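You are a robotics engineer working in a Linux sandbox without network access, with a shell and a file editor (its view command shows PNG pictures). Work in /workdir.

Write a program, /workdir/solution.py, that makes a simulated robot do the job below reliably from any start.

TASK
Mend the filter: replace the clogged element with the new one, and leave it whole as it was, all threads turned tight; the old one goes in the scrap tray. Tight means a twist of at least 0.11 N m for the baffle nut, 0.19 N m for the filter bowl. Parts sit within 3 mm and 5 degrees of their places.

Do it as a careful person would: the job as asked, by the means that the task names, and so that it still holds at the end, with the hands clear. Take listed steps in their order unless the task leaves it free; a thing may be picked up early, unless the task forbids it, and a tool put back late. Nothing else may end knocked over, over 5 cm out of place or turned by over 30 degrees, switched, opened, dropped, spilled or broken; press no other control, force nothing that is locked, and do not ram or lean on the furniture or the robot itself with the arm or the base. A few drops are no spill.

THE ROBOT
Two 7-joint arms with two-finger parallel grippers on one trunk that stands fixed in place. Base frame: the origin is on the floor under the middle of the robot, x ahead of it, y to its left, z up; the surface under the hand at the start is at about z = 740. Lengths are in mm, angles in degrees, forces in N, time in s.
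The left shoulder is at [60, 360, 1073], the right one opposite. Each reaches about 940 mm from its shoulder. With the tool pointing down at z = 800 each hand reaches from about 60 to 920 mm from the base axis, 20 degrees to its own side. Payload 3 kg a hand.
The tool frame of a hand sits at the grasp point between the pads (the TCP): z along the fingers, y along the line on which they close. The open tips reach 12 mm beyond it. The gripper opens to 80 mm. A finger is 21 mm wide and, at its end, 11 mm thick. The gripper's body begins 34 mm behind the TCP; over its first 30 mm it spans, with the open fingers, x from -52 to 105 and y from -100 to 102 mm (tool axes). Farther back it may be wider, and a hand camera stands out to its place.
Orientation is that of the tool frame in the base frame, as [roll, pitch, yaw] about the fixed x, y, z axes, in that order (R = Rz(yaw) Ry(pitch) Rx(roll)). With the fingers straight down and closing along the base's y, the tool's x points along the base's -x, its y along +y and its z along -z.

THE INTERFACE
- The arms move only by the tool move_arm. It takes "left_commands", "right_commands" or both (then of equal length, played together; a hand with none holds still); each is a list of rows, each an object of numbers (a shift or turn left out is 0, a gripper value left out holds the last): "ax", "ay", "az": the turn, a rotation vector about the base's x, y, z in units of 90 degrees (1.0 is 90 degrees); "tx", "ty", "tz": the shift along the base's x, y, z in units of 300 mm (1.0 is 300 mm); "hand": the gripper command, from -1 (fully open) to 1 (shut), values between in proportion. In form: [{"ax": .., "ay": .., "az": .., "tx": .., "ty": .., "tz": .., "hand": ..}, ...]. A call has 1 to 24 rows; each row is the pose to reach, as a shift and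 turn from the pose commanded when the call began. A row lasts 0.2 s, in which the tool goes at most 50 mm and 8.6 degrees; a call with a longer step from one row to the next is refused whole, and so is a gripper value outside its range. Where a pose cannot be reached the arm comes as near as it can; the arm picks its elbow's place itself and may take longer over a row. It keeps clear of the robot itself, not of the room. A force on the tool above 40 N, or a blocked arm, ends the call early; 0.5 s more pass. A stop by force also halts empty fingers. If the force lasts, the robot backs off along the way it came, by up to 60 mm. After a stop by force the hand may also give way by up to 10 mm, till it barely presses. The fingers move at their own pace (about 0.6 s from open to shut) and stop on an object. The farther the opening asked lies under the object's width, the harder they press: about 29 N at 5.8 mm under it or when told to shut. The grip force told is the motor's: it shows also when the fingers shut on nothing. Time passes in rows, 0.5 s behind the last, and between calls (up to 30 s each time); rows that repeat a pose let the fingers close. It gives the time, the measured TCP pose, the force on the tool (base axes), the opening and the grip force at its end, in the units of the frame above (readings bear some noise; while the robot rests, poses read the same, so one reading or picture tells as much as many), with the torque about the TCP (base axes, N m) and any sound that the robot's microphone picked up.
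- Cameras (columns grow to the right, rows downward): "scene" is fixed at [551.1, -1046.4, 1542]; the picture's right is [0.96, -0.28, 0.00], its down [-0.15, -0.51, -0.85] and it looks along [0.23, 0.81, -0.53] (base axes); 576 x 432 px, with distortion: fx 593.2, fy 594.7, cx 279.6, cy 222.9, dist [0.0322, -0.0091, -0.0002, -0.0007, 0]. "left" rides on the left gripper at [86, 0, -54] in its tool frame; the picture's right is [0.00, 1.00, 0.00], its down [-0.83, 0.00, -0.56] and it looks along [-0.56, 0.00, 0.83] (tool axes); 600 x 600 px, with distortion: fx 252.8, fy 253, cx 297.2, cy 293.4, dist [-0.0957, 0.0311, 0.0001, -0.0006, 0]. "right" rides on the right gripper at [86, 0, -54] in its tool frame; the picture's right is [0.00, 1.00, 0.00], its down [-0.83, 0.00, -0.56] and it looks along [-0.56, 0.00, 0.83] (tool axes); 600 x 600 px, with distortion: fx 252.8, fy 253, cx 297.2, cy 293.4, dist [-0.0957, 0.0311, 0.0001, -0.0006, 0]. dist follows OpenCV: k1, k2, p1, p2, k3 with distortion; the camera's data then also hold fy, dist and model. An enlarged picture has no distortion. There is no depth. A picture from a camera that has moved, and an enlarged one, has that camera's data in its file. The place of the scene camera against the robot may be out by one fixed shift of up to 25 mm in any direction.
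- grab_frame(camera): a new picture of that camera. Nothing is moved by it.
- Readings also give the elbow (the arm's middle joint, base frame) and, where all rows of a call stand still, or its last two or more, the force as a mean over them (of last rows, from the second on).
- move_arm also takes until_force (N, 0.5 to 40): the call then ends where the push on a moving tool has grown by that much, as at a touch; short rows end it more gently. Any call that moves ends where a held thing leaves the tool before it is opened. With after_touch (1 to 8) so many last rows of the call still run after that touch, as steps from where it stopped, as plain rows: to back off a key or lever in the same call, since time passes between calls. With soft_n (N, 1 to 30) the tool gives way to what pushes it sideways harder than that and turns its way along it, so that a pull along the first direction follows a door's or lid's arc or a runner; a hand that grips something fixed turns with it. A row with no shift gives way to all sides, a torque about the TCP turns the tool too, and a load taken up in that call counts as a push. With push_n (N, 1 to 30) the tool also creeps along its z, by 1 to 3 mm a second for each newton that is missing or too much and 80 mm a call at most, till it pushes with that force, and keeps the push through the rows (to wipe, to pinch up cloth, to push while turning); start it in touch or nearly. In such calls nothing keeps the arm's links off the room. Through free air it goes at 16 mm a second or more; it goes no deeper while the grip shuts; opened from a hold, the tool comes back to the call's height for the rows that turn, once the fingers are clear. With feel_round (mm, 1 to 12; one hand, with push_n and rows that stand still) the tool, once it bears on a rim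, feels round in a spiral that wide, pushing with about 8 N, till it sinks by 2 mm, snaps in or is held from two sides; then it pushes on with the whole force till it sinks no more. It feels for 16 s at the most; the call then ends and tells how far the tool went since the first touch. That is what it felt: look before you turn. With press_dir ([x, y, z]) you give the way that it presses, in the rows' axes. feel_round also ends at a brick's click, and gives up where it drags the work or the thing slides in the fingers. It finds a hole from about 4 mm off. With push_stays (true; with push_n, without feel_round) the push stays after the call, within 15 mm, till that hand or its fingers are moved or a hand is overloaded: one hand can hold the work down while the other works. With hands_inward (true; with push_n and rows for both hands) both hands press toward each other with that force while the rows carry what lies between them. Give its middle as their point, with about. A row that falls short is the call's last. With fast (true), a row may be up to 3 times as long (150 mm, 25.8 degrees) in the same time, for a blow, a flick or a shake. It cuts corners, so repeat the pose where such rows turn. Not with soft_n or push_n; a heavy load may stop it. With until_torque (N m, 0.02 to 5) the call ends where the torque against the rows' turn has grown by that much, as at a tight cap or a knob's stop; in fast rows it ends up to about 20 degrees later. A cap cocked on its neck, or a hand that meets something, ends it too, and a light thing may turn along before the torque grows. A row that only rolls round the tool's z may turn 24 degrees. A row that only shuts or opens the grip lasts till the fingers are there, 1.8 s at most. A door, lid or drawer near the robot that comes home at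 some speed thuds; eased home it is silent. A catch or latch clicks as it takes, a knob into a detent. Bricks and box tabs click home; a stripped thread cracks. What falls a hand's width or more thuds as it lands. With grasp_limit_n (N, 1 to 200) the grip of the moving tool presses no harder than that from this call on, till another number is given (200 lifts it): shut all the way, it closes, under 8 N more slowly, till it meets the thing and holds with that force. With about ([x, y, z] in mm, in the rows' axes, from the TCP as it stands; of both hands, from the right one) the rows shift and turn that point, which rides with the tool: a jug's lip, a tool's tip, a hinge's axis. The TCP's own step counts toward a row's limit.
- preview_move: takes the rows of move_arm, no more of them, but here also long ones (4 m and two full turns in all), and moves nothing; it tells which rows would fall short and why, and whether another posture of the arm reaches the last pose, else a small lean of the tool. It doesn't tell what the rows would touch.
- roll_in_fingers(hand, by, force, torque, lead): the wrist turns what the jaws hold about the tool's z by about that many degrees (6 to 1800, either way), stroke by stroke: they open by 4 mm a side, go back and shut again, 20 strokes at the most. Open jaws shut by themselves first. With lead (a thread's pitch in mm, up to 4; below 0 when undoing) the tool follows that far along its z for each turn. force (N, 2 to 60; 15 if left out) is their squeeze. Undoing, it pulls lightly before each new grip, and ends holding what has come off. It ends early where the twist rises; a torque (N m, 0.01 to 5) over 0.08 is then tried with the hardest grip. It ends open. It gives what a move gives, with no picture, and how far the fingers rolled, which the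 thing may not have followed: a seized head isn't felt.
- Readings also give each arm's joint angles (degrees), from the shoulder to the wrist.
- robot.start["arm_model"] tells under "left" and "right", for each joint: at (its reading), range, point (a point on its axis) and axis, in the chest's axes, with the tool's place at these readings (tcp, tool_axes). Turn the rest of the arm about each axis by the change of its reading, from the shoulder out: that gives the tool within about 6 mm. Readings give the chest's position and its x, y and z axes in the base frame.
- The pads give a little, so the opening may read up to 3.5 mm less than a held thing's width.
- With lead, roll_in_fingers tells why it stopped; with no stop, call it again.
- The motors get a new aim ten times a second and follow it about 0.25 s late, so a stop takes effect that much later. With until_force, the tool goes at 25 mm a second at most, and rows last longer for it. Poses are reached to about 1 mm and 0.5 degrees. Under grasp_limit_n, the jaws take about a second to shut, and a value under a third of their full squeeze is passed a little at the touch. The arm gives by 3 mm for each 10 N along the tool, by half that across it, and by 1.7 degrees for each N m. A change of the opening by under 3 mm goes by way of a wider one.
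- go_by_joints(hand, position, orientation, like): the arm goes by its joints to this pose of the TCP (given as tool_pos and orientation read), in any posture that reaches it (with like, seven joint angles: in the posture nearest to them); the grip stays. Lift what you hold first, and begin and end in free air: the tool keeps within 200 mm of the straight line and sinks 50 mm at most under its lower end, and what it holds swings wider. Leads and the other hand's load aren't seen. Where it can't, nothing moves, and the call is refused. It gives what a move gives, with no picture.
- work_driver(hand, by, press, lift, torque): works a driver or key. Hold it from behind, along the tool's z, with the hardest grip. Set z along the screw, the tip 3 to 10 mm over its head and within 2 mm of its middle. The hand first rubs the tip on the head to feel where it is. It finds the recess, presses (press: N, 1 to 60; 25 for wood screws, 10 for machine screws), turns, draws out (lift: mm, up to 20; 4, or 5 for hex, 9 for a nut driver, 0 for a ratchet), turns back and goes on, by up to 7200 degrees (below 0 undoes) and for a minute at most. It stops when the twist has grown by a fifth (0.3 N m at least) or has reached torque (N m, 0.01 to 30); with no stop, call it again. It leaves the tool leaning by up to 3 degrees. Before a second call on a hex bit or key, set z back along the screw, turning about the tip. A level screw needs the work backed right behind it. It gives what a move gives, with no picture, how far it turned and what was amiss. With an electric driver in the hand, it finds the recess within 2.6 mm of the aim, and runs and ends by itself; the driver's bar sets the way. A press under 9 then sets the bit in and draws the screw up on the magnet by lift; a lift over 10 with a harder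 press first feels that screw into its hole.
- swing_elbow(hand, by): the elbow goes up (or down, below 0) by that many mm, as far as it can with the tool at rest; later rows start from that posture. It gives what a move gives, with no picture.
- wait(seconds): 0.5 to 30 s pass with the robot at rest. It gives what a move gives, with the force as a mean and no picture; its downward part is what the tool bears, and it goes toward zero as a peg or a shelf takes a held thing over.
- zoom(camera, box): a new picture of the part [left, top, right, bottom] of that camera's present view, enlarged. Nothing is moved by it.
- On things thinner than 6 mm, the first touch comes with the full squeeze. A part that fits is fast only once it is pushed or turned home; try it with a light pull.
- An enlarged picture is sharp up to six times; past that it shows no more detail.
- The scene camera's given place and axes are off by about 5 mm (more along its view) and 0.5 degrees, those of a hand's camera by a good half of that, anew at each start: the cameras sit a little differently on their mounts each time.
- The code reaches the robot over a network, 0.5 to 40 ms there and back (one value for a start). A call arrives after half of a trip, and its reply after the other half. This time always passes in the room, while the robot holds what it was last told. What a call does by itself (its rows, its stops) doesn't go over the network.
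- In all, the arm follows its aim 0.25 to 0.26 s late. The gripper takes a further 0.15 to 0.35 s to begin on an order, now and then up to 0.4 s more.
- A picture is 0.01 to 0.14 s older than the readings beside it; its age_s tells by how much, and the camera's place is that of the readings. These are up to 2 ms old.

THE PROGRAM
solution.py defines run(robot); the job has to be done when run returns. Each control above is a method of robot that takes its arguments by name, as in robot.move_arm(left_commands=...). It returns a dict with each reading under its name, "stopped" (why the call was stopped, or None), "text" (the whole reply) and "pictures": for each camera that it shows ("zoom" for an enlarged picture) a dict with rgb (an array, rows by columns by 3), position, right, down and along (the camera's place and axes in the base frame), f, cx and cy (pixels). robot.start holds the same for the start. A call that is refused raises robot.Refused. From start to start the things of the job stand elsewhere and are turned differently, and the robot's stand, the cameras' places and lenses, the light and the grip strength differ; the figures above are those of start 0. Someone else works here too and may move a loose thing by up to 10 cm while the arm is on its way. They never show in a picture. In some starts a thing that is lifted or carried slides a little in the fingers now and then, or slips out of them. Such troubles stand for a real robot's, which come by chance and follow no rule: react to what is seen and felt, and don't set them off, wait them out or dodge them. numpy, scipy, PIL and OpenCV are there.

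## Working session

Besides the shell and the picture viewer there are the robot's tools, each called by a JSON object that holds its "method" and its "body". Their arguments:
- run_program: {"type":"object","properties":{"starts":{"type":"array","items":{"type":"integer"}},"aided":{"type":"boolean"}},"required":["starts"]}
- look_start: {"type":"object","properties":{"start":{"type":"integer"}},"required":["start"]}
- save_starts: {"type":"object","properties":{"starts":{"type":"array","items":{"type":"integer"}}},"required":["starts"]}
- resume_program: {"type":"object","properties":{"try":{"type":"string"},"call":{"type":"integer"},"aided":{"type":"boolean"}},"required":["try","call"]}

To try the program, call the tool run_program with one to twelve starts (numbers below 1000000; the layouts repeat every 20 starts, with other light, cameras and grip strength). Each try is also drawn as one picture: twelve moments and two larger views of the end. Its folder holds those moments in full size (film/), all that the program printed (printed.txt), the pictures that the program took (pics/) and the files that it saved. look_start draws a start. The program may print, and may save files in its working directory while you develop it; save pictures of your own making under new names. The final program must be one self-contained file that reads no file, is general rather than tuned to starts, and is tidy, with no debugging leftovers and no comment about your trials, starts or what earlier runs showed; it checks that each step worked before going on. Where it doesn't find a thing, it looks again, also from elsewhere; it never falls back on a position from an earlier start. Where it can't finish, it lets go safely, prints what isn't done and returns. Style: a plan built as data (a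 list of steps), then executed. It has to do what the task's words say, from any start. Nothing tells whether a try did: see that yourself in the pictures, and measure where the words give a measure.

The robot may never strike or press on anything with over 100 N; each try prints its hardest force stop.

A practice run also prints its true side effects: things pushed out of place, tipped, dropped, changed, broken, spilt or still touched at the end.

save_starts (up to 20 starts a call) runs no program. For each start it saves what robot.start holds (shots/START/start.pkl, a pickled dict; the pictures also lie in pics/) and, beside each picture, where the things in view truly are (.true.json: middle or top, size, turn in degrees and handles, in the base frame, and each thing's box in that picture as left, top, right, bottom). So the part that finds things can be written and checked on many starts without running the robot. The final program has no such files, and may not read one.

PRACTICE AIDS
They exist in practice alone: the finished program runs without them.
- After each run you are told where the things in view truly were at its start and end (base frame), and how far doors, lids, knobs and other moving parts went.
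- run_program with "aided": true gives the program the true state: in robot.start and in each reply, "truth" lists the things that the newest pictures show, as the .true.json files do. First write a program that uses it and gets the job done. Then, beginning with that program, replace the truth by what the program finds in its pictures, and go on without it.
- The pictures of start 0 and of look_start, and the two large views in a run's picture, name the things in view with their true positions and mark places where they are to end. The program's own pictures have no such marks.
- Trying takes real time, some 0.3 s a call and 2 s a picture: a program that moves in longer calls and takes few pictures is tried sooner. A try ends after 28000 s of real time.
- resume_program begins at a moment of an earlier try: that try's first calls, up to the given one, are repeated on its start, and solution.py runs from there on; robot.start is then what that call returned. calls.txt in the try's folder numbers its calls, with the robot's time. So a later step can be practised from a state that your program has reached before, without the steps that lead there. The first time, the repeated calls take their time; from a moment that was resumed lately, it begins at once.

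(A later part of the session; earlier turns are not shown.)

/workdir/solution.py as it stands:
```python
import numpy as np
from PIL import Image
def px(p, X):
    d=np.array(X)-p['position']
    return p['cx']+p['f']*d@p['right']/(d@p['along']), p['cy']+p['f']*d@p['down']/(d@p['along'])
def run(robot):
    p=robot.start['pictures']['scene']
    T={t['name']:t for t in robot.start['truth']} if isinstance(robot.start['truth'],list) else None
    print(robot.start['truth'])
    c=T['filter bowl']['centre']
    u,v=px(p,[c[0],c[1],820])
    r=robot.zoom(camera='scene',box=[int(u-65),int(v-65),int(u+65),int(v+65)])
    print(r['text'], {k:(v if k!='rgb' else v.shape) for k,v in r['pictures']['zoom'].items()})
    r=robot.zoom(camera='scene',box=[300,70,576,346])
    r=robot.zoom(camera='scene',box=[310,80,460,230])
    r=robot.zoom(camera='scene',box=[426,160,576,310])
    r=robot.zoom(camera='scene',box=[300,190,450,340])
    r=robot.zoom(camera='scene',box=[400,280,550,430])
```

{"method": "run_program", "body": {"starts": [2], "aided": true}}

```text
start 2: the program ran to its end; ended at 0 s after 6 calls; force stops 0; side effects: none; picture: runs/002_start2/film.png
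truly, at the start (base frame, mm): new element middle [818.0, -172.0, 756.0], turned -26.0 degrees; baffle nut middle [765.0, 0.0, 856.0], turned -90.0 degrees; filter bowl middle [765.0, 0.0, 852.0], turned -90.0 degrees; clogged element middle [765.0, 0.0, 832.0], turned -90.0 degrees; scrap tray top [805.0, 220.0, 744.0], turned -90.0 degrees
truly, at the end (base frame, mm): new element middle [818.0, -172.0, 756.0], turned -26.0 degrees; baffle nut middle [765.0, 0.0, 856.0], turned -90.0 degrees; filter bowl middle [765.0, 0.0, 852.0], turned -90.0 degrees; clogged element middle [765.0, 0.0, 832.0], turned -90.0 degrees; scrap tray top [805.0, 220.0, 744.0], turned -90.0 degrees
[{'name': 'new element', 'centre': [818.0, -172.0, 756.0], 'size': [23.0, 23.0, 32.0], 'yaw': -26.0, 'tilt': 0, 'foot_top_z': [740.0, 772.0]}, {'name': 'baffle nut', 'centre': [765.0, 0.0, 856.0], 'size': [32.0, 32.0, 16.0], 'yaw': -90.0, 'tilt': 0, 'foot_top_z': [848.0, 864.0]}, {'name': 'filter bowl', 'centre': [765.0, 0.0, 852.0], 'size': [47.0, 46.0, 100.0], 'yaw': -90.0, 'tilt': 0, 'foot_top_z': [802.0, 902.0]}, {'name': 'clogged element', 'centre': [765.0, 0.0, 832.0], 'size': [23.0, 23.0, 32.0], 'yaw': -90.0, 'tilt': 0, 'foot_top_z': [816.0, 848.0]}, {'name': 'scrap tray', 'top': [805.0, 220.0, 744.0], 'size': [108.0, 78.0], 'yaw': -90.0}]
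3.36 times; it has an f, cx and cy of its own {'position': array([ 713.6, -641.9, 1493.5]), 'right': array([ 0.9863, -0.1649,  0.    ]), 'down': array([-0.1087, -0.6503, -0.7519]), 'along': array([ 0.124 ,  0.7416, -0.6593]), 'f': 1993.1, 'cx': 407.3, 'cy': 39.8, 'age_s': 0.043, 'rgb': (435, 576, 3)}
```

```bash
cd /workdir; ls -R runs/002_start2; cat runs/002_start2/calls.txt; python3 -c "
from PIL import Image
import glob
fs=sorted(glob.glob('runs/002_start2/pics/*zoom*.png'))
W=Image.new('RGB',(576*3,576*2))
for i,f in enumerate(fs):
    W.paste(Image.open(f),(576*(i%3),576*(i//3)))
W.save('pics/z.png')"
```

```text
runs/002_start2:
calls.txt
film
film.png
pics
printed.txt
solution.py

runs/002_start2/film:
00_0s.png
01_0s.png
02_0s.png
03_0s.png
04_0s.png
05_0s.png
06_0s.png
07_0s.png
08_0s.png
09_0s.png
10_0s.png
11_0s.png

runs/002_start2/pics:
000_left.json
000_left.png
000_right.json
000_right.png
000_scene.json
000_scene.png
001_zoom.json
001_zoom.png
002_zoom.json
002_zoom.png
003_zoom.json
003_zoom.png
004_zoom.json
004_zoom.png
005_zoom.json
005_zoom.png
006_zoom.json
006_zoom.png
1 0.1 s zoom
2 0.1 s zoom
3 0.1 s zoom
4 0.1 s zoom
5 0.1 s zoom
6 0.2 s zoom
```

View /workdir/pics/z.png

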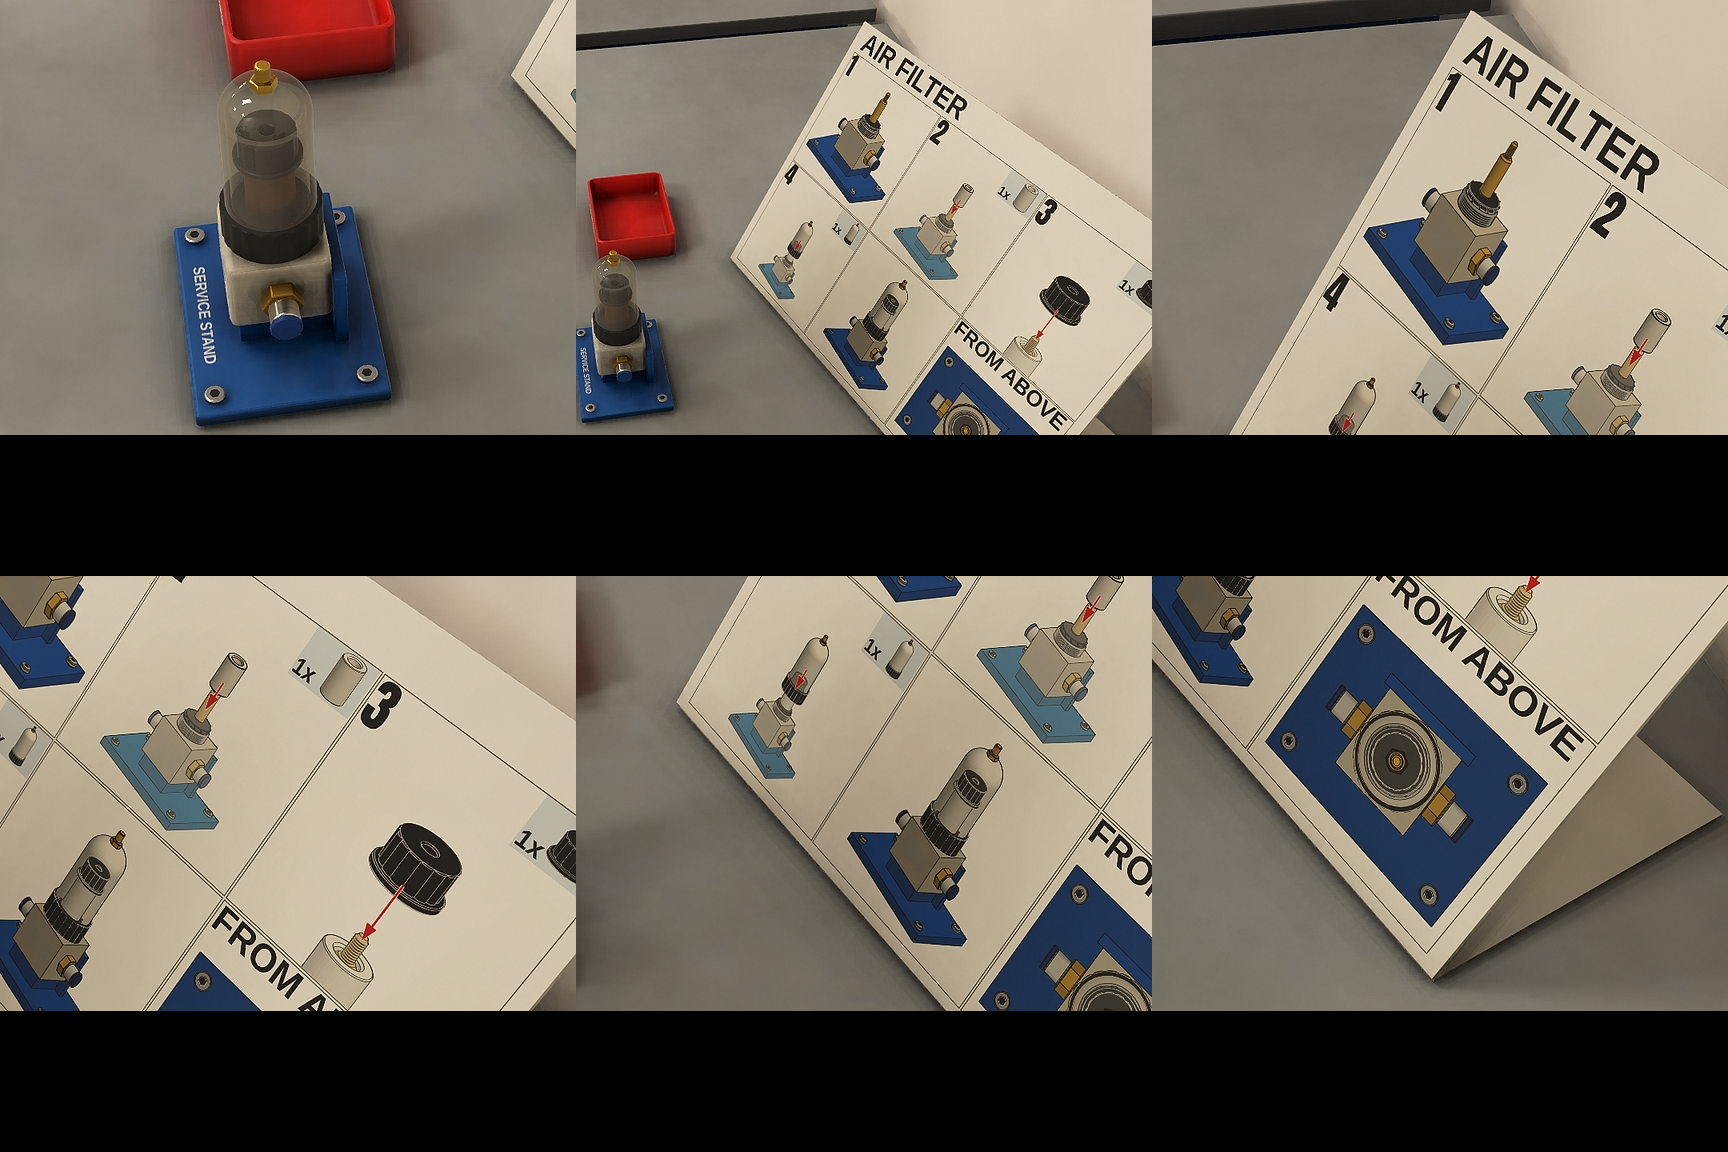

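```bash
cd /workdir; mkdir -p dev; cat > dev/base.py <<'EOF'
import time
import numpy as np
from scipy.spatial.transform import Rotation as Rot
SH={'left':np.array([60,360,1073.]),'right':np.array([60,-360,1073.])}
def down(yaw=0.,lean=0.):
    return Rot.from_euler('z',yaw,degrees=True)*Rot.from_euler('y',180-lean,degrees=True)
def px(p, X):
    d=np.array(X)-p['position']
    return p['cx']+p['f']*d@p['right']/(d@p['along']), p['cy']+p['f']*d@p['down']/(d@p['along'])
class B:
    def __init__(s,robot):
        s.r=robot; s.last=robot.start; s.truth={}
        s.note(robot.start)
    def note(s,r):
        if 'left_tool_pos' in r or 'right_tool_pos' in r: s.last={**s.last,**r}
        for t in r.get('truth') or []: s.truth[t['name']]=t
        return r
    def pose(s,h):
        return np.array(s.last[h+'_tool_pos']),Rot.from_euler('xyz',s.last[h+'_orientation'],degrees=True)
    def show(s,h,tag=''):
        l=s.last
        print(tag,'t',l['time_s'],l[h+'_tool_pos'],l[h+'_orientation'],'F',l[h+'_wrist_force'],'T',l[h+'_wrist_torque'],'gap',l[h+'_finger_gap'],l[h+'_gripper_force'],'stop',l['stopped'])
    def rows(s,h,rows,**k):
        return s.note(s.r.move_arm(**{h+'_commands':rows},**k))
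    def rel(s,h,d=(0,0,0),rv=(0,0,0),step=40,astep=8,hand=None,hold=0,**k):
        d=np.array(d,float); rv=np.array(rv,float)
        n=max(1,int(np.ceil(max(np.linalg.norm(d)/step,np.linalg.norm(rv)/astep))))
        done=0
        while done<n:
            m=min(24-hold,n-done)
            rows=[]
            for i in list(range(1,m+1))+[m]*(hold if done+m==n else 0):
                a=d*i/n/300; b=rv*i/n/90
                row=dict(tx=a[0],ty=a[1],tz=a[2],ax=b[0],ay=b[1],az=b[2])
                if hand is not None: row['hand']=hand
                rows.append({k_:float(v) for k_,v in row.items()})
            r=s.rows(h,rows,**k); done+=m
            if r['stopped']: break
        return r
    def go(s,h,p=None,R=None,**k):
        p0,R0=s.pose(h)
        d=np.zeros(3) if p is None else np.array(p)-p0
        rv=np.zeros(3) if R is None else (R*R0.inv()).as_rotvec(degrees=True)
        return s.rel(h,d,rv,**k)
    def cam(s,h):
        p,R=s.pose(h); M=R.as_matrix()
        return dict(position=p+M@[86,0,-54],right=M@[0,1,0],down=M@[-.8265,0,-.563],along=M@[-.563,0,.8265],f=252.8,cx=297.2,cy=293.4)
    def zoom(s,h,X,half):
        c=s.cam(h) if h!='scene' else s.r.start['pictures']['scene']
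        u,v=px(c,X)
        return s.note(s.r.zoom(camera=h,box=[int(u-half),int(v-half),int(u+half),int(v+half)]))
EOF
cat > dev/e1.py <<'EOF'
def run(robot):
    b=B(robot); h='right'
    c=np.array(b.truth['filter bowl']['centre'])
    t=time.time()
    r=b.go(h,[c[0],c[1],1000],down(0)); print(r['text']); print(r.keys(), list(r.get('pictures',{}).keys()), time.time()-t)
    r=b.go(h,[c[0],c[1],930],down(0)); b.show(h)
    r=b.go(h,[c[0],c[1],930],down(0)); b.show(h)
    r=robot.grab_frame(camera=h); print(r['text'], r.keys())
    b.zoom(h,[c[0],c[1],850],100)
    b.zoom(h,[c[0],c[1],890],50)
    b.go(h,[c[0]-150,c[1],930],down(0)); 
    b.go(h,[c[0]-100,c[1],890],down(0,40)); b.show(h)
    r=robot.grab_frame(camera=h)
    b.zoom(h,[c[0],c[1],840],110)
    b.zoom(h,[c[0],c[1],875],55)
    b.zoom(h,[c[0],c[1],815],55)
    for hh in ['left','right']:
        p,R=b.pose(hh)
        for tgt in [[765,50,870],[765,0,870],[765,0,830],[805,-30,765],[765,-50,870]]:
            d=(np.array(tgt)-p)/300; rv=(down(0)*R.inv()).as_rotvec(degrees=True)/90
            r=robot.preview_move(**{hh+'_commands':[dict(tx=d[0],ty=d[1],tz=d[2],ax=rv[0],ay=rv[1],az=rv[2])]})
            print(hh,tgt,r['text'],list(r.keys()))
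EOF
cat dev/base.py dev/e1.py > solution.py
cat > dev/sheet.py <<'EOF'
import sys,glob
from PIL import Image,ImageDraw
def sheet(fs,out,cols=3,size=600):
    rows=(len(fs)+cols-1)//cols
    W=Image.new('RGB',(size*cols,size*rows))
    for i,f in enumerate(fs):
        im=Image.open(f).convert('RGB'); im.thumbnail((size,size))
        ImageDraw.Draw(im).text((4,4),'/'.join(f.split('/')[1:]).replace('pics/',''),fill=(255,0,255))
        W.paste(im,(size*(i%cols),size*(i//cols)))
    W.save(out)
if __name__=='__main__':
    sheet(sys.argv[3:],'pics/z.png',int(sys.argv[1]),int(sys.argv[2]))
EOF
```

```text
(no output)
```

{"method": "run_program", "body": {"starts": [0], "aided": true}}

```text
start 0: the program ran to its end; ended at 7 s after 22 calls; force stops 0; side effects: none; picture: runs/003_start0/film.png
truly, at the start (base frame, mm): new element middle [836.0, -291.0, 756.0], turned 19.0 degrees; baffle nut middle [765.0, -100.0, 856.0], turned -90.0 degrees; filter bowl middle [765.0, -100.0, 852.0], turned -90.0 degrees; clogged element middle [765.0, -100.0, 832.0], turned -90.0 degrees; scrap tray top [805.0, 120.0, 744.0], turned -90.0 degrees
truly, at the end (base frame, mm): new element middle [836.0, -291.0, 756.0], turned 19.0 degrees; baffle nut middle [765.0, -100.0, 856.0], turned -90.0 degrees; filter bowl middle [765.0, -100.0, 852.0], turned -90.0 degrees; clogged element middle [765.0, -100.0, 832.0], turned -90.0 degrees; scrap tray top [805.0, 120.0, 744.0], turned -90.0 degrees; scrap tray middle [805.0, 120.0, 757.0], turned -90.0 degrees; leaflet middle [1034.0, -155.0, 873.0], turned -83.0 degrees
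t position', 'chest axes', 'truth', 'pictures']) [] 1.1695635318756104
 t 3.1 [765.8, -98.3, 928.3] [-180.0, 0.0, -180.0] F [-0.7, 0.6, 0.3] T [-0.01, 0.02, 0.0] gap 79.8 0.0 stop None
 t 3.9 [764.8, -100.5, 930.2] [-180.0, 0.0, -180.0] F [0.1, -0.7, 0.2] T [0.0, 0.02, 0.0] gap 79.8 0.0 stop None
taken dict_keys(['stopped', 'text', 'taken', 'truth', 'pictures'])
 t 6.9 [664.7, -99.9, 891.7] [179.8, 40.0, 179.9] F [0.2, 0.2, -0.1] T [-0.01, -0.02, -0.03] gap 79.8 0.1 stop None
left [765, 50, 870] every row is in reach ['stopped', 'text', 'every row is in reach', 'truth', 'pictures']
left [765, 0, 870] every row is in reach ['stopped', 'text', 'every row is in reach', 'truth', 'pictures']
left [765, 0, 830] left hand would fall short: row 1 (row 1: the arm would meet the other arm; short by 38.0 mm and 0.0 degrees; no clear posture reaches the last pose from here; it does with the tool turned by [-30.0, 0.0, 0.0] degrees about the base axes) ['stopped', 'text', 'left hand would fall short', 'truth', 'pictures']
left [805, -30, 765] left hand would fall short: row 1 (row 1: the arm would meet the other arm; short by 117.0 mm and 0.0 degrees; no clear posture reaches the last pose from here) ['stopped', 'text', 'left hand would fall short', 'truth', 'pictures']
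left [765, -50, 870] left hand would fall short: row 1 (row 1: the arm would meet the other arm; short by 47.0 mm and 0.0 degrees; no clear posture reaches the last pose from here) ['stopped', 'text', 'left hand would fall short', 'truth', 'pictures']
right [765, 50, 870] right hand would fall short: row 1 (row 1: the arm is stretched; short by 6.0 mm and 1.0 degrees; no clear posture reaches the last pose from here; it does with the tool turned by [21.0, -21.0, 0.0] degrees about the base axes) ['stopped', 'text', 'right hand would fall short', 'truth', 'pictures']
right [765, 0, 870] every row is in reach ['stopped', 'text', 'every row is in reach', 'truth', 'pictures']
right [765, 0, 830] every row is in reach ['stopped', 'text', 'every row is in reach', 'truth', 'pictures']
right [805, -30, 765] right hand would fall short: row 1 (row 1: the arm is stretched; short by 11.0 mm and 2.0 degrees; no clear posture reaches the last pose from here; it does with the tool turned by [21.0, -21.0, 0.0] degrees about the base axes) ['stopped', 'text', 'right hand would fall short', 'truth', 'pictures']
right [765, -50, 870] every row is in reach ['stopped', 'text', 'every row is in reach', 'truth', 'pictures']
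```

```bash
cd /workdir; head -c 2000 runs/003_start0/printed.txt; ls runs/003_start0/pics/; python3 dev/sheet.py 3 600 $(ls runs/003_start0/pics/*.png | grep -v 000_ | tail -7 | sed 4d); cat runs/003_start0/pics/00[4-6]*.json
```

```text
time_s: 2.2
left_tool_pos: [603.2, 220.7, 1163.4]
left_orientation: [-180.0, 0.0, -180.0]
left_wrist_force: [0.0, -0.1, 0.7]
left_wrist_torque: [0.01, -0.04, -0.01]
left_finger_gap: 80.1
left_gripper_force: 0.0
left_joint angles: [7.0, -0.3, 7.4, 105.3, 0.0, 75.0, 14.3]
left_elbow: [138.3, 338.7, 1389.8]
right_tool_pos: [764.4, -100.9, 1001.0]
right_orientation: [-179.9, -0.1, -180.0]
right_wrist_force: [-0.7, -0.5, 0.5]
right_wrist_torque: [0.02, -0.03, 0.03]
right_finger_gap: 79.8
right_gripper_force: 0.1
right_joint angles: [14.8, 42.4, 8.3, 66.5, -5.9, 71.7, 22.9]
right_elbow: [319.1, -279.5, 1252.1]
right joints allow a turn about the tool's z of: [100.0, -240.0]
chest position: [-0.2, -0.1, 1073.1]
chest axes: [[1.0, 0.0001, 0.0003], [-0.0001, 1.0, 0.0001], [-0.0003, -0.0001, 1.0]]
dict_keys(['stopped', 'text', 'time_s', 'left_tool_pos', 'left_orientation', 'left_wrist_force', 'left_wrist_torque', 'left_finger_gap', 'left_gripper_force', 'left_joint angles', 'left_elbow', 'right_tool_pos', 'right_orientation', 'right_wrist_force', 'right_wrist_torque', 'right_finger_gap', 'right_gripper_force', 'right_joint angles', 'right_elbow', "right joints allow a turn about the tool's z of", 'chest position', 'chest axes', 'truth', 'pictures']) [] 1.1695635318756104
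 t 3.1 [765.8, -98.3, 928.3] [-180.0, 0.0, -180.0] F [-0.7, 0.6, 0.3] T [-0.01, 0.02, 0.0] gap 79.8 0.0 stop None
 t 3.9 [764.8, -100.5, 930.2] [-180.0, 0.0, -180.0] F [0.1, -0.7, 0.2] T [0.0, 0.02, 0.0] gap 79.8 0.0 stop None
taken dict_keys(['stopped', 'text', 'taken', 'truth', 'pictures'])
 t 6.9 [664.7, -99.9, 891.7] [179.8, 40.0, 179.9] F [0.2, 0.2, -0.1] T [-0.01, -0.02, -0.03] gap 79.8 0.1 stop None
left [765, 50, 870] every row is in reach ['stopped', 'text', 'every row is in reach', 'truth', 'pictures']
left [765, 0, 870] every row is in reach ['stopped', 'text', 'every row is in reach', 'truth', 'pictures']
left [765, 0, 830] left hand would fall short: row 1 (row 1: the arm would meet the other arm000_left.json
000_left.png
000_right.json
000_right.png
000_scene.json
000_scene.png
004_right.json
004_right.png
005_zoom.json
005_zoom.png
006_zoom.json
006_zoom.png
010_right.json
010_right.png
011_zoom.json
011_zoom.png
012_zoom.json
012_zoom.png
013_zoom.json
013_zoom.png
{"position": [678.4, -101.1, 984.7], "right": [-0.0005, 1.0, -0.0005], "down": [0.8266, 0.0008, 0.5628], "along": [0.5628, -0.0002, -0.8266], "f": 252.8, "cx": 297.2, "cy": 293.4, "fy": 253.0, "dist": [-0.0957, 0.0311, 0.0001, -0.0006, 0], "model": "radial", "age_s": 0.052}{"position": [678.4, -101.2, 984.8], "right": [-0.0005, 1.0, -0.0005], "down": [0.8265, 0.0007, 0.5628], "along": [0.5628, -0.0002, -0.8265], "f": 735.4, "cx": 300.3, "cy": 322.7, "age_s": 0.025}{"position": [678.4, -101.2, 984.8], "right": [-0.0004, 1.0, -0.0005], "down": [0.8265, 0.0007, 0.5629], "along": [0.5629, -0.0002, -0.8265], "f": 1495.7, "cx": 295.0, "cy": 86.1, "age_s": 0.052}
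```

View /workdir/pics/z.png

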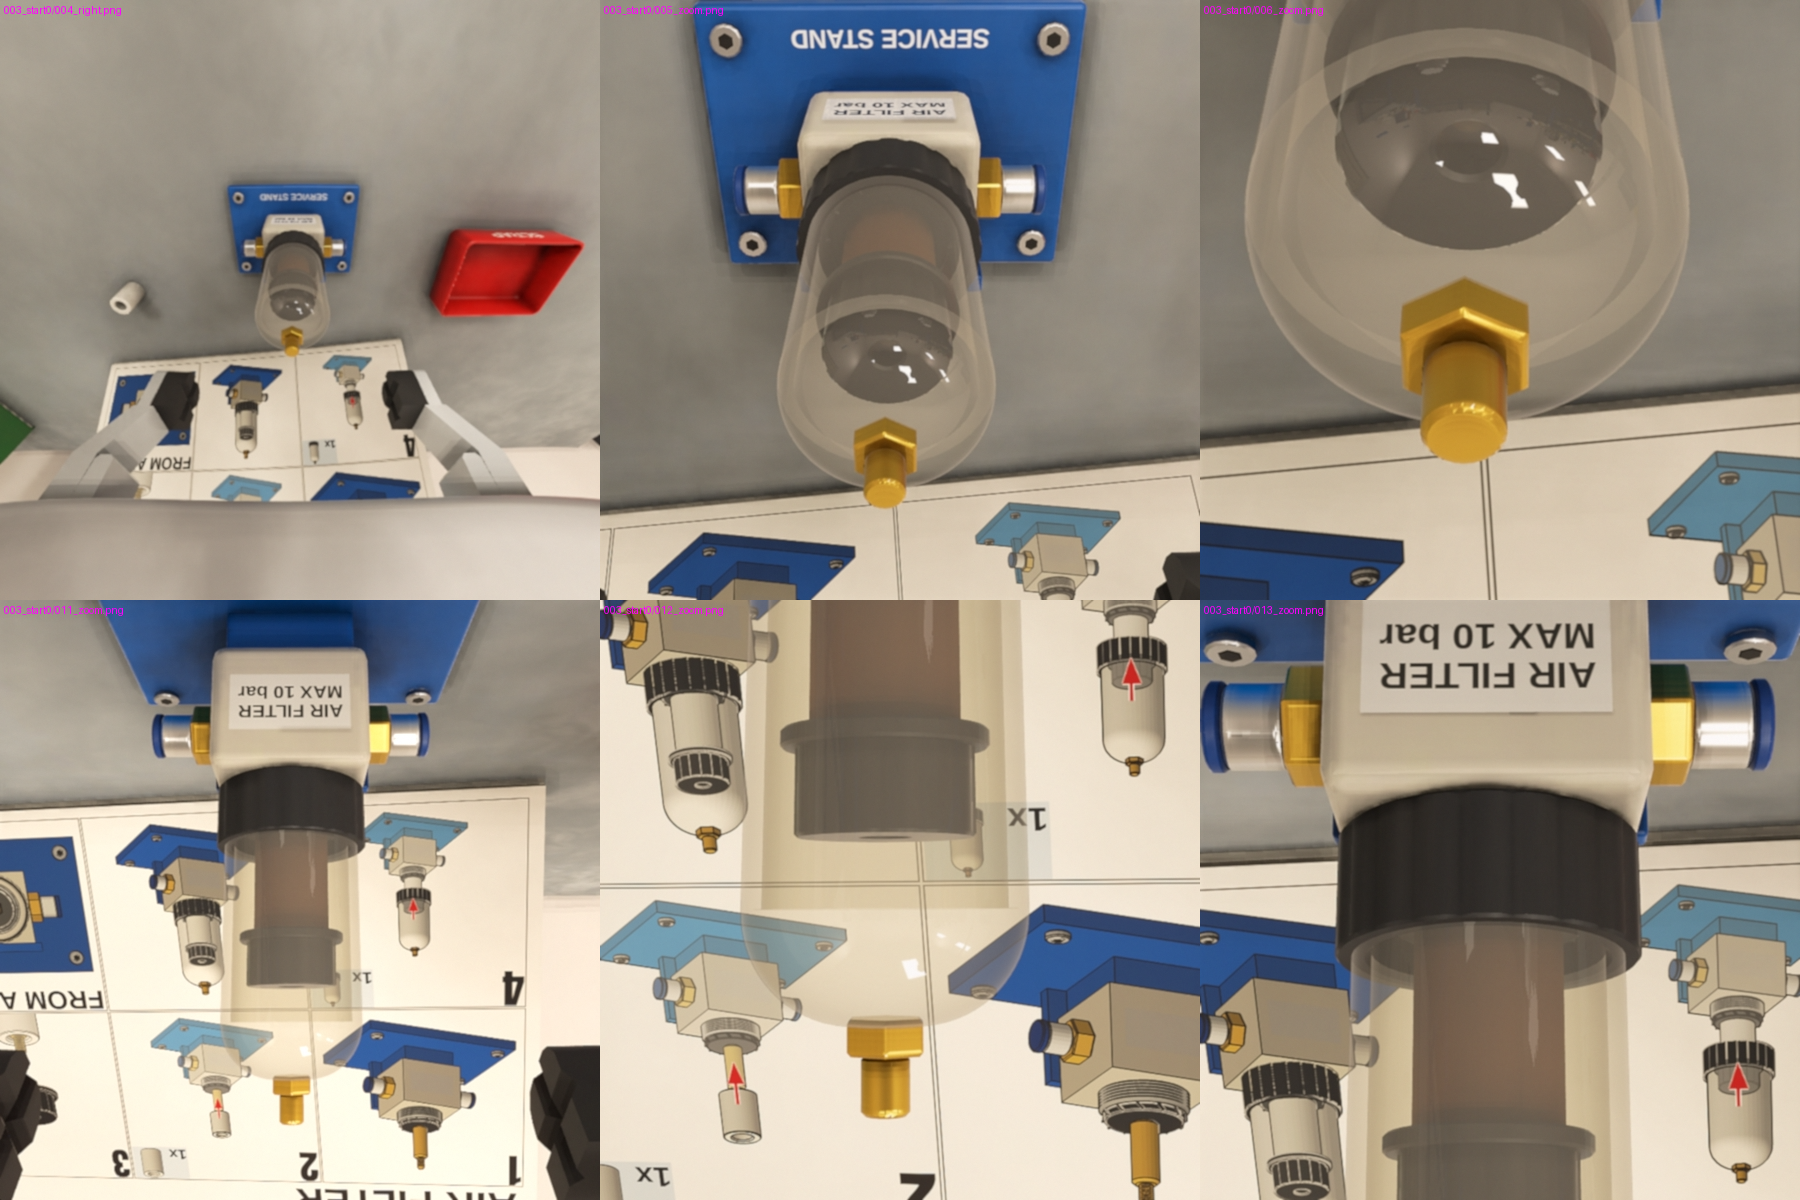

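```bash
cd /workdir; cat > dev/e2.py <<'EOF'
def extra(r):
    return ' | '.join(l for l in r['text'].split('\n') if not l.startswith(('left_','right_','chest','time_s')))
def run(robot):
    b=B(robot); h='right'
    c=np.array(b.truth['filter bowl']['centre'])
    r=b.go(h,[c[0],c[1],930],down(0)); b.show(h)
    for i in range(3):
        b.note(robot.wait(seconds=0.5)); b.show(h,'wait')
    b.rel(h,[0,0,-20],hold=2); b.show(h,'-20')
    b.note(robot.wait(seconds=1)); b.show(h,'wait')
    b.rel(h,[0,0,-39],step=10,hold=2); b.show(h,'-39')
    b.note(robot.wait(seconds=1)); b.show(h,'wait')
    r=b.rel(h,hand=1,grasp_limit_n=15); b.show(h,'grip'); print(extra(r))
    b.note(robot.wait(seconds=1)); b.show(h,'wait')
    r=b.rel(h,hand=1,grasp_limit_n=200); b.show(h,'grip'); print(extra(r))
    b.note(robot.wait(seconds=1)); b.show(h,'wait')
    for i in range(5):
        t=time.time()
        r=b.note(robot.roll_in_fingers(hand=h,by=-360,force=40,lead=-2)); b.show(h,'roll'); print(extra(r),time.time()-t)
        r=b.note(robot.grab_frame(camera=h)); print(b.truth['filter bowl'])
        if b.last[h+'_gripper_force']>5: break
EOF
cat dev/base.py dev/e2.py > solution.py
```

```text
(no output)
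```

{"method": "run_program", "body": {"starts": [0], "aided": true}}

```text
start 0: the program ran to its end; ended at 185 s after 22 calls; force stops 0; side effects: af bowl is still touched; picture: runs/004_start0/film.png
truly, at the start (base frame, mm): new element middle [836.0, -291.0, 756.0], turned 19.0 degrees; baffle nut middle [765.0, -100.0, 856.0], turned -90.0 degrees; filter bowl middle [765.0, -100.0, 852.0], turned -90.0 degrees; clogged element middle [765.0, -100.0, 832.0], turned -90.0 degrees; scrap tray top [805.0, 120.0, 744.0], turned -90.0 degrees
truly, at the end (base frame, mm): new element middle [836.0, -291.0, 756.0], turned 19.0 degrees; baffle nut middle [765.0, -100.0, 856.0], turned -90.0 degrees; filter bowl middle [765.0, -100.0, 863.0], turned 105.0 degrees; clogged element middle [765.0, -100.0, 832.0], turned -90.0 degrees; scrap tray top [805.0, 120.0, 744.0], turned -90.0 degrees; scrap tray middle [805.0, 120.0, 757.0], turned -90.0 degrees; leaflet middle [1034.0, -155.0, 873.0], turned -83.0 degrees
0, -180.0] F [-0.6, -2.1, -0.7] T [0.0, 0.02, -0.04] gap 79.8 0.2 stop None
wait t 12.9 [764.7, -99.6, 871.4] [-180.0, 0.0, -180.0] F [0.4, 0.6, 0.0] T [-0.03, -0.02, -0.02] gap 79.8 0.1 stop None
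grip t 15.4 [764.7, -99.9, 871.5] [-180.0, 0.0, -180.0] F [-0.6, 0.7, -0.2] T [0.01, 0.0, -0.01] gap 41.9 14.1 stop None
right joints allow a turn about the tool's z of: [110.0, -250.0]
wait t 17.0 [764.7, -99.9, 871.5] [-180.0, 0.0, -180.0] F [-0.5, -0.4, 0.2] T [0.01, 0.04, -0.02] gap 41.9 13.7 stop None
grip t 18.2 [764.7, -99.9, 871.5] [-180.0, 0.0, -180.0] F [0.1, 0.2, -0.1] T [-0.01, 0.04, 0.04] gap 41.3 27.6 stop None
right joints allow a turn about the tool's z of: [110.0, -250.0]
wait t 19.7 [764.7, -99.9, 871.5] [-180.0, 0.0, -180.0] F [-1.4, -0.9, -0.2] T [-0.03, -0.01, -0.03] gap 41.3 28.3 stop None
roll t 52.1 [765.3, -100.1, 872.8] [179.9, 0.0, -0.7] F [1.6, -0.8, 0.2] T [-0.01, -0.02, 0.0] gap 63.0 0.0 stop None
fingers rolled: -360.0 | strokes: 4 36.849331855773926
{'name': 'filter bowl', 'centre': [765.0, -100.0, 854.0], 'size': [47.0, 46.0, 100.0], 'yaw': -90.0, 'tilt': 0, 'foot_top_z': [804.0, 904.0]}
roll t 86.8 [764.5, -100.0, 874.4] [-180.0, -0.2, -0.1] F [-0.5, -0.2, 0.0] T [-0.01, -0.02, 0.01] gap 63.0 0.0 stop None
fingers rolled: -360.0 | strokes: 3 27.155211687088013
{'name': 'filter bowl', 'centre': [765.0, -100.0, 855.0], 'size': [47.0, 46.0, 100.0], 'yaw': -89.0, 'tilt': 0, 'foot_top_z': [805.0, 905.0]}
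roll t 122.0 [764.9, -100.2, 876.2] [-179.5, -0.7, -0.3] F [0.5, 0.5, -0.3] T [0.0, -0.01, 0.02] gap 63.1 0.0 stop None
fingers rolled: -360.0 | strokes: 3 27.791974306106567
{'name': 'filter bowl', 'centre': [765.0, -100.0, 857.0], 'size': [47.0, 46.0, 100.0], 'yaw': -90.0, 'tilt': 0, 'foot_top_z': [807.0, 907.0]}
roll t 167.2 [764.0, -99.5, 879.0] [180.0, -0.5, 14.4] F [-1.0, -0.3, -0.2] T [-0.01, 0.0, -0.01] gap 63.0 0.0 stop None
fingers rolled: -360.0 | strokes: 5 28.44193696975708
{'name': 'filter bowl', 'centre': [765.0, -100.0, 857.0], 'size': [47.0, 46.0, 100.0], 'yaw': -103.0, 'tilt': 0, 'foot_top_z': [807.0, 907.0]}
roll t 184.6 [764.1, -100.6, 885.2] [179.7, -0.6, 44.3] F [-0.6, -1.0, -0.6] T [0.04, -0.01, 0.0] gap 41.0 29.3 stop it has come off its thread and is still held
fingers rolled: -210.0 | strokes: 2 | stopped: it has come off its thread and is still held 11.451247453689575
{'name': 'filter bowl', 'centre': [765.0, -100.0, 863.0], 'size': [47.0, 46.0, 100.0], 'yaw': 105.0, 'tilt': 1, 'foot_top_z': [813.0, 913.0]}
```

```bash
cd /workdir; cat $(ls -d runs/* | tail -1)/printed.txt;  cat $(ls -d runs/* | tail -1)/calls.txt
```

```text
 t 3.1 [765.4, -101.9, 931.1] [-180.0, 0.0, -180.0] F [-0.6, -0.4, -0.1] T [0.01, -0.02, 0.03] gap 79.8 0.1 stop None
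wait t 4.2 [765.4, -101.9, 931.2] [-180.0, 0.0, -180.0] F [-0.6, 0.6, 0.1] T [0.0, 0.01, 0.0] gap 79.8 0.1 stop None
wait t 5.2 [765.4, -101.9, 931.2] [-180.0, 0.0, -180.0] F [0.0, -0.7, 0.2] T [0.01, 0.0, -0.01] gap 79.8 0.0 stop None
wait t 6.2 [765.4, -101.9, 931.2] [-180.0, 0.0, -180.0] F [-0.2, 0.2, 0.0] T [0.0, -0.02, -0.01] gap 79.8 0.0 stop None
-20 t 8.1 [765.2, -100.0, 910.4] [-180.0, 0.0, -180.0] F [-0.5, 0.2, -0.7] T [-0.01, 0.01, 0.04] gap 79.8 0.0 stop None
wait t 9.7 [765.3, -100.3, 910.9] [-180.0, 0.0, -180.0] F [-0.4, 0.1, -0.4] T [0.02, 0.0, 0.01] gap 79.8 0.0 stop None
-39 t 11.4 [764.7, -99.6, 871.3] [-180.0, 0.0, -180.0] F [-0.6, -2.1, -0.7] T [0.0, 0.02, -0.04] gap 79.8 0.2 stop None
wait t 12.9 [764.7, -99.6, 871.4] [-180.0, 0.0, -180.0] F [0.4, 0.6, 0.0] T [-0.03, -0.02, -0.02] gap 79.8 0.1 stop None
grip t 15.4 [764.7, -99.9, 871.5] [-180.0, 0.0, -180.0] F [-0.6, 0.7, -0.2] T [0.01, 0.0, -0.01] gap 41.9 14.1 stop None
right joints allow a turn about the tool's z of: [110.0, -250.0]
wait t 17.0 [764.7, -99.9, 871.5] [-180.0, 0.0, -180.0] F [-0.5, -0.4, 0.2] T [0.01, 0.04, -0.02] gap 41.9 13.7 stop None
grip t 18.2 [764.7, -99.9, 871.5] [-180.0, 0.0, -180.0] F [0.1, 0.2, -0.1] T [-0.01, 0.04, 0.04] gap 41.3 27.6 stop None
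right joints allow a turn about the tool's z of: [110.0, -250.0]
wait t 19.7 [764.7, -99.9, 871.5] [-180.0, 0.0, -180.0] F [-1.4, -0.9, -0.2] T [-0.03, -0.01, -0.03] gap 41.3 28.3 stop None
roll t 52.1 [765.3, -100.1, 872.8] [179.9, 0.0, -0.7] F [1.6, -0.8, 0.2] T [-0.01, -0.02, 0.0] gap 63.0 0.0 stop None
fingers rolled: -360.0 | strokes: 4 36.849331855773926
{'name': 'filter bowl', 'centre': [765.0, -100.0, 854.0], 'size': [47.0, 46.0, 100.0], 'yaw': -90.0, 'tilt': 0, 'foot_top_z': [804.0, 904.0]}
roll t 86.8 [764.5, -100.0, 874.4] [-180.0, -0.2, -0.1] F [-0.5, -0.2, 0.0] T [-0.01, -0.02, 0.01] gap 63.0 0.0 stop None
fingers rolled: -360.0 | strokes: 3 27.155211687088013
{'name': 'filter bowl', 'centre': [765.0, -100.0, 855.0], 'size': [47.0, 46.0, 100.0], 'yaw': -89.0, 'tilt': 0, 'foot_top_z': [805.0, 905.0]}
roll t 122.0 [764.9, -100.2, 876.2] [-179.5, -0.7, -0.3] F [0.5, 0.5, -0.3] T [0.0, -0.01, 0.02] gap 63.1 0.0 stop None
fingers rolled: -360.0 | strokes: 3 27.791974306106567
{'name': 'filter bowl', 'centre': [765.0, -100.0, 857.0], 'size': [47.0, 46.0, 100.0], 'yaw': -90.0, 'tilt': 0, 'foot_top_z': [807.0, 907.0]}
roll t 167.2 [764.0, -99.5, 879.0] [180.0, -0.5, 14.4] F [-1.0, -0.3, -0.2] T [-0.01, 0.0, -0.01] gap 63.0 0.0 stop None
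fingers rolled: -360.0 | strokes: 5 28.44193696975708
{'name': 'filter bowl', 'centre': [765.0, -100.0, 857.0], 'size': [47.0, 46.0, 100.0], 'yaw': -103.0, 'tilt': 0, 'foot_top_z': [807.0, 907.0]}
roll t 184.6 [764.1, -100.6, 885.2] [179.7, -0.6, 44.3] F [-0.6, -1.0, -0.6] T [0.04, -0.01, 0.0] gap 41.0 29.3 stop it has come off its thread and is still held
fingers rolled: -210.0 | strokes: 2 | stopped: it has come off its thread and is still held 11.451247453689575
{'name': 'filter bowl', 'centre': [765.0, -100.0, 863.0], 'size': [47.0, 46.0, 100.0], 'yaw': 105.0, 'tilt': 1, 'foot_top_z': [813.0, 913.0]}
1 3.1 s move_arm
2 4.2 s wait
3 5.2 s wait
4 6.2 s wait
5 8.1 s move_arm
6 9.7 s wait
7 11.4 s move_arm
8 12.9 s wait
9 15.4 s move_arm
10 17.0 s wait
11 18.2 s move_arm
12 19.7 s wait
13 52.1 s roll_in_fingers
14 52.1 s grab_frame
15 86.8 s roll_in_fingers
16 86.8 s grab_frame
17 122.0 s roll_in_fingers
18 122.0 s grab_frame
19 167.2 s roll_in_fingers
20 167.2 s grab_frame
21 184.6 s roll_in_fingers
22 184.6 s grab_frame
```

```bash
cd /workdir; cat >> dev/base.py <<'EOF'
def extra(r):
    return ' | '.join(l for l in r['text'].split('\n') if not l.startswith(('left','right','chest','time_s')))
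def yaw_of(R):
    x=R.as_matrix()[:,1]
    return np.degrees(np.arctan2(-x[0],x[1]))
EOF
cat > dev/e3.py <<'EOF'
def run(robot):
    b=B(robot); h='right'
    b.note(robot.wait(seconds=0.5))
    c=np.array([765,-100,0.])
    p,R=b.pose(h)
    b.rel(h,[0,0,75],step=10); b.show(h,'lifted')
    b.go(h,None,down(0)); b.show(h,'turned')
    b.note(robot.grab_frame(camera=h)); print(b.truth['filter bowl'])
    b.zoom(h,b.pose(h)[0]-[0,0,50],110)
    b.go(h,[640,-330,955]); 
    b.go(h,[640,-330,825]); b.show(h)
    r=b.rel(h,[0,0,-25],step=3,until_force=4); b.show(h,'touch'); print(extra(r))
    b.rel(h,hand=-1); b.show(h,'open')
    b.rel(h,[0,0,110]); 
    b.note(robot.grab_frame(camera=h)); print(b.truth['filter bowl'])
    b.go(h,[765,-100,900],down(0)); b.show(h)
    b.zoom(h,[765,-100,840],75)
    b.go(h,[765,-100,865],step=10); b.show(h)
    b.rel(h,hand=1); b.show(h,'grip')
    b.zoom(h,[765,-100,850],75)
    for i in range(40):
        r=b.rel(h,rv=[0,0,1]); print(i,b.last[h+'_orientation'],b.last[h+'_wrist_torque'])
        if i>11: break
    for i in range(8):
        t=time.time()
        r=b.note(robot.roll_in_fingers(hand=h,by=-720,force=30,lead=-1)); b.show(h,'roll'); print(extra(r),time.time()-t)
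        r=b.note(robot.grab_frame(camera=h)); print(b.truth['baffle nut'])
        if b.last[h+'_gripper_force']>5: break
    b.rel(h,[0,0,30],step=10); b.show(h,'lifted')
    b.go(h,None,down(0)); b.show(h,'turned')
    b.zoom(h,[765,-100,865],100)
    b.go(h,[660,-200,900]); 
    b.go(h,[660,-200,775]); b.show(h)
    r=b.rel(h,[0,0,-25],step=3,until_force=4); b.show(h,'touch'); print(extra(r))
    b.rel(h,hand=-0.2); b.show(h,'open')
    b.rel(h,[0,0,60]); b.zoom(h,[660,-200,750],50); print(b.truth)
    b.rel(h,[0,0,70]); 
    b.go(h,[765,-100,890],down(0)); b.show(h)
    b.zoom(h,[765,-100,840],60)
    b.go(h,[765,-100,840],step=10); b.show(h)
    b.rel(h,hand=1,grasp_limit_n=15); b.show(h,'grip')
    b.zoom(h,[765,-100,835],80)
    b.rel(h,[0,0,60],step=10); b.show(h,'lifted')
    b.zoom(h,[765,-100,840],70)
    b.zoom(h,b.pose(h)[0]-[0,0,8],70)
    b.go(h,[665,-100,880],down(0,40)); b.show(h)
    b.zoom(h,[765,-100,830],55)
EOF
cat dev/base.py dev/e3.py > solution.py
```

```text
(no output)
```

{"method": "resume_program", "body": {"try": "runs/004_start0", "call": 22, "aided": true}}

```text
start 0: the program crashed; ended at 189 s after 13 calls; force stops 0; side effects: none; picture: runs/005_start0/film.png
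truly, at the start (base frame, mm): new element middle [836.0, -291.0, 756.0], turned 19.0 degrees; baffle nut middle [765.0, -100.0, 856.0], turned -90.0 degrees; filter bowl middle [765.0, -100.0, 852.0], turned -90.0 degrees; clogged element middle [765.0, -100.0, 832.0], turned -90.0 degrees; scrap tray top [805.0, 120.0, 744.0], turned -90.0 degrees
truly, at the end (base frame, mm): new element middle [836.0, -291.0, 756.0], turned 19.0 degrees; baffle nut middle [765.0, -100.0, 856.0], turned -90.0 degrees; filter bowl middle [765.0, -100.0, 857.0], turned 145.0 degrees; clogged element middle [765.0, -100.0, 832.0], turned -90.0 degrees; scrap tray top [805.0, 120.0, 744.0], turned -90.0 degrees; leaflet middle [1034.0, -155.0, 873.0], turned -83.0 degrees
lifted t 178.2 [761.9, -102.7, 963.7] [-179.7, -0.4, 48.1] F [-0.6, -0.6, -0.3] T [-0.02, 0.01, 0.02] gap 62.8 0.1 stop None
turned t 179.8 [762.4, -103.8, 963.1] [-179.9, -0.6, 75.7] F [0.2, -0.3, 0.4] T [0.04, 0.0, -0.02] gap 62.8 0.2 stop None
{'name': 'filter bowl', 'centre': [765.0, -100.0, 857.0], 'size': [47.0, 46.0, 100.0], 'yaw': 145.0, 'tilt': 0, 'foot_top_z': [807.0, 907.0]}
 t 183.2 [640.1, -329.1, 826.1] [-179.8, -0.4, 75.7] F [0.5, -0.4, -1.7] T [-0.05, -0.01, 0.0] gap 62.8 0.1 stop None
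touch t 185.5 [639.1, -330.8, 800.0] [-179.8, -0.4, 75.7] F [0.2, -0.8, -0.3] T [0.04, 0.02, 0.02] gap 62.8 0.0 stop None

open t 186.6 [639.2, -330.3, 800.4] [-179.9, -0.4, 75.7] F [0.3, -0.6, 0.9] T [0.0, 0.01, 0.0] gap 79.6 0.2 stop None
{'name': 'filter bowl', 'centre': [765.0, -100.0, 857.0], 'size': [47.0, 46.0, 100.0], 'yaw': 145.0, 'tilt': 0, 'foot_top_z': [807.0, 907.0]}
 t 188.6 [638.3, -330.2, 911.5] [-179.9, -0.4, 75.7] F [0.9, -0.1, -0.9] T [0.0, -0.02, 0.02] gap 79.6 0.2 stop None
Traceback (most recent call last):
  File "solution.py", line 73, in run
    b.zoom(h,[765,-100,840],75)
    ~~~~~~^^^^^^^^^^^^^^^^^^^^^
  File "solution.py", line 51, in zoom
    return s.note(s.r.zoom(camera=h,box=[int(u-half),int(v-half),int(u+half),int(v+half)]))
                  ~~~~~~~~^^^^^^^^^^^^^^^^^^^^^^^^^^^^^^^^^^^^^^^^^^^^^^^^^^^^^^^^^^^^^^^^
Refused: 1798 is not a number from 0 to 600
```

```bash
cd /workdir; D=$(ls -d runs/* | tail -1); cat $D/printed.txt; ls $D/pics/*.png
```

```text
lifted t 178.2 [761.9, -102.7, 963.7] [-179.7, -0.4, 48.1] F [-0.6, -0.6, -0.3] T [-0.02, 0.01, 0.02] gap 62.8 0.1 stop None
turned t 179.8 [762.4, -103.8, 963.1] [-179.9, -0.6, 75.7] F [0.2, -0.3, 0.4] T [0.04, 0.0, -0.02] gap 62.8 0.2 stop None
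{'name': 'filter bowl', 'centre': [765.0, -100.0, 857.0], 'size': [47.0, 46.0, 100.0], 'yaw': 145.0, 'tilt': 0, 'foot_top_z': [807.0, 907.0]}
 t 183.2 [640.1, -329.1, 826.1] [-179.8, -0.4, 75.7] F [0.5, -0.4, -1.7] T [-0.05, -0.01, 0.0] gap 62.8 0.1 stop None
touch t 185.5 [639.1, -330.8, 800.0] [-179.8, -0.4, 75.7] F [0.2, -0.8, -0.3] T [0.04, 0.02, 0.02] gap 62.8 0.0 stop None

open t 186.6 [639.2, -330.3, 800.4] [-179.9, -0.4, 75.7] F [0.3, -0.6, 0.9] T [0.0, 0.01, 0.0] gap 79.6 0.2 stop None
{'name': 'filter bowl', 'centre': [765.0, -100.0, 857.0], 'size': [47.0, 46.0, 100.0], 'yaw': 145.0, 'tilt': 0, 'foot_top_z': [807.0, 907.0]}
 t 188.6 [638.3, -330.2, 911.5] [-179.9, -0.4, 75.7] F [0.9, -0.1, -0.9] T [0.0, -0.02, 0.02] gap 79.6 0.2 stop None
Traceback (most recent call last):
  File "solution.py", line 73, in run
    b.zoom(h,[765,-100,840],75)
    ~~~~~~^^^^^^^^^^^^^^^^^^^^^
  File "solution.py", line 51, in zoom
    return s.note(s.r.zoom(camera=h,box=[int(u-half),int(v-half),int(u+half),int(v+half)]))
                  ~~~~~~~~^^^^^^^^^^^^^^^^^^^^^^^^^^^^^^^^^^^^^^^^^^^^^^^^^^^^^^^^^^^^^^^^
Refused: 1798 is not a number from 0 to 600
runs/005_start0/pics/031_right.png
runs/005_start0/pics/035_right.png
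runs/005_start0/pics/036_zoom.png
runs/005_start0/pics/043_right.png
```

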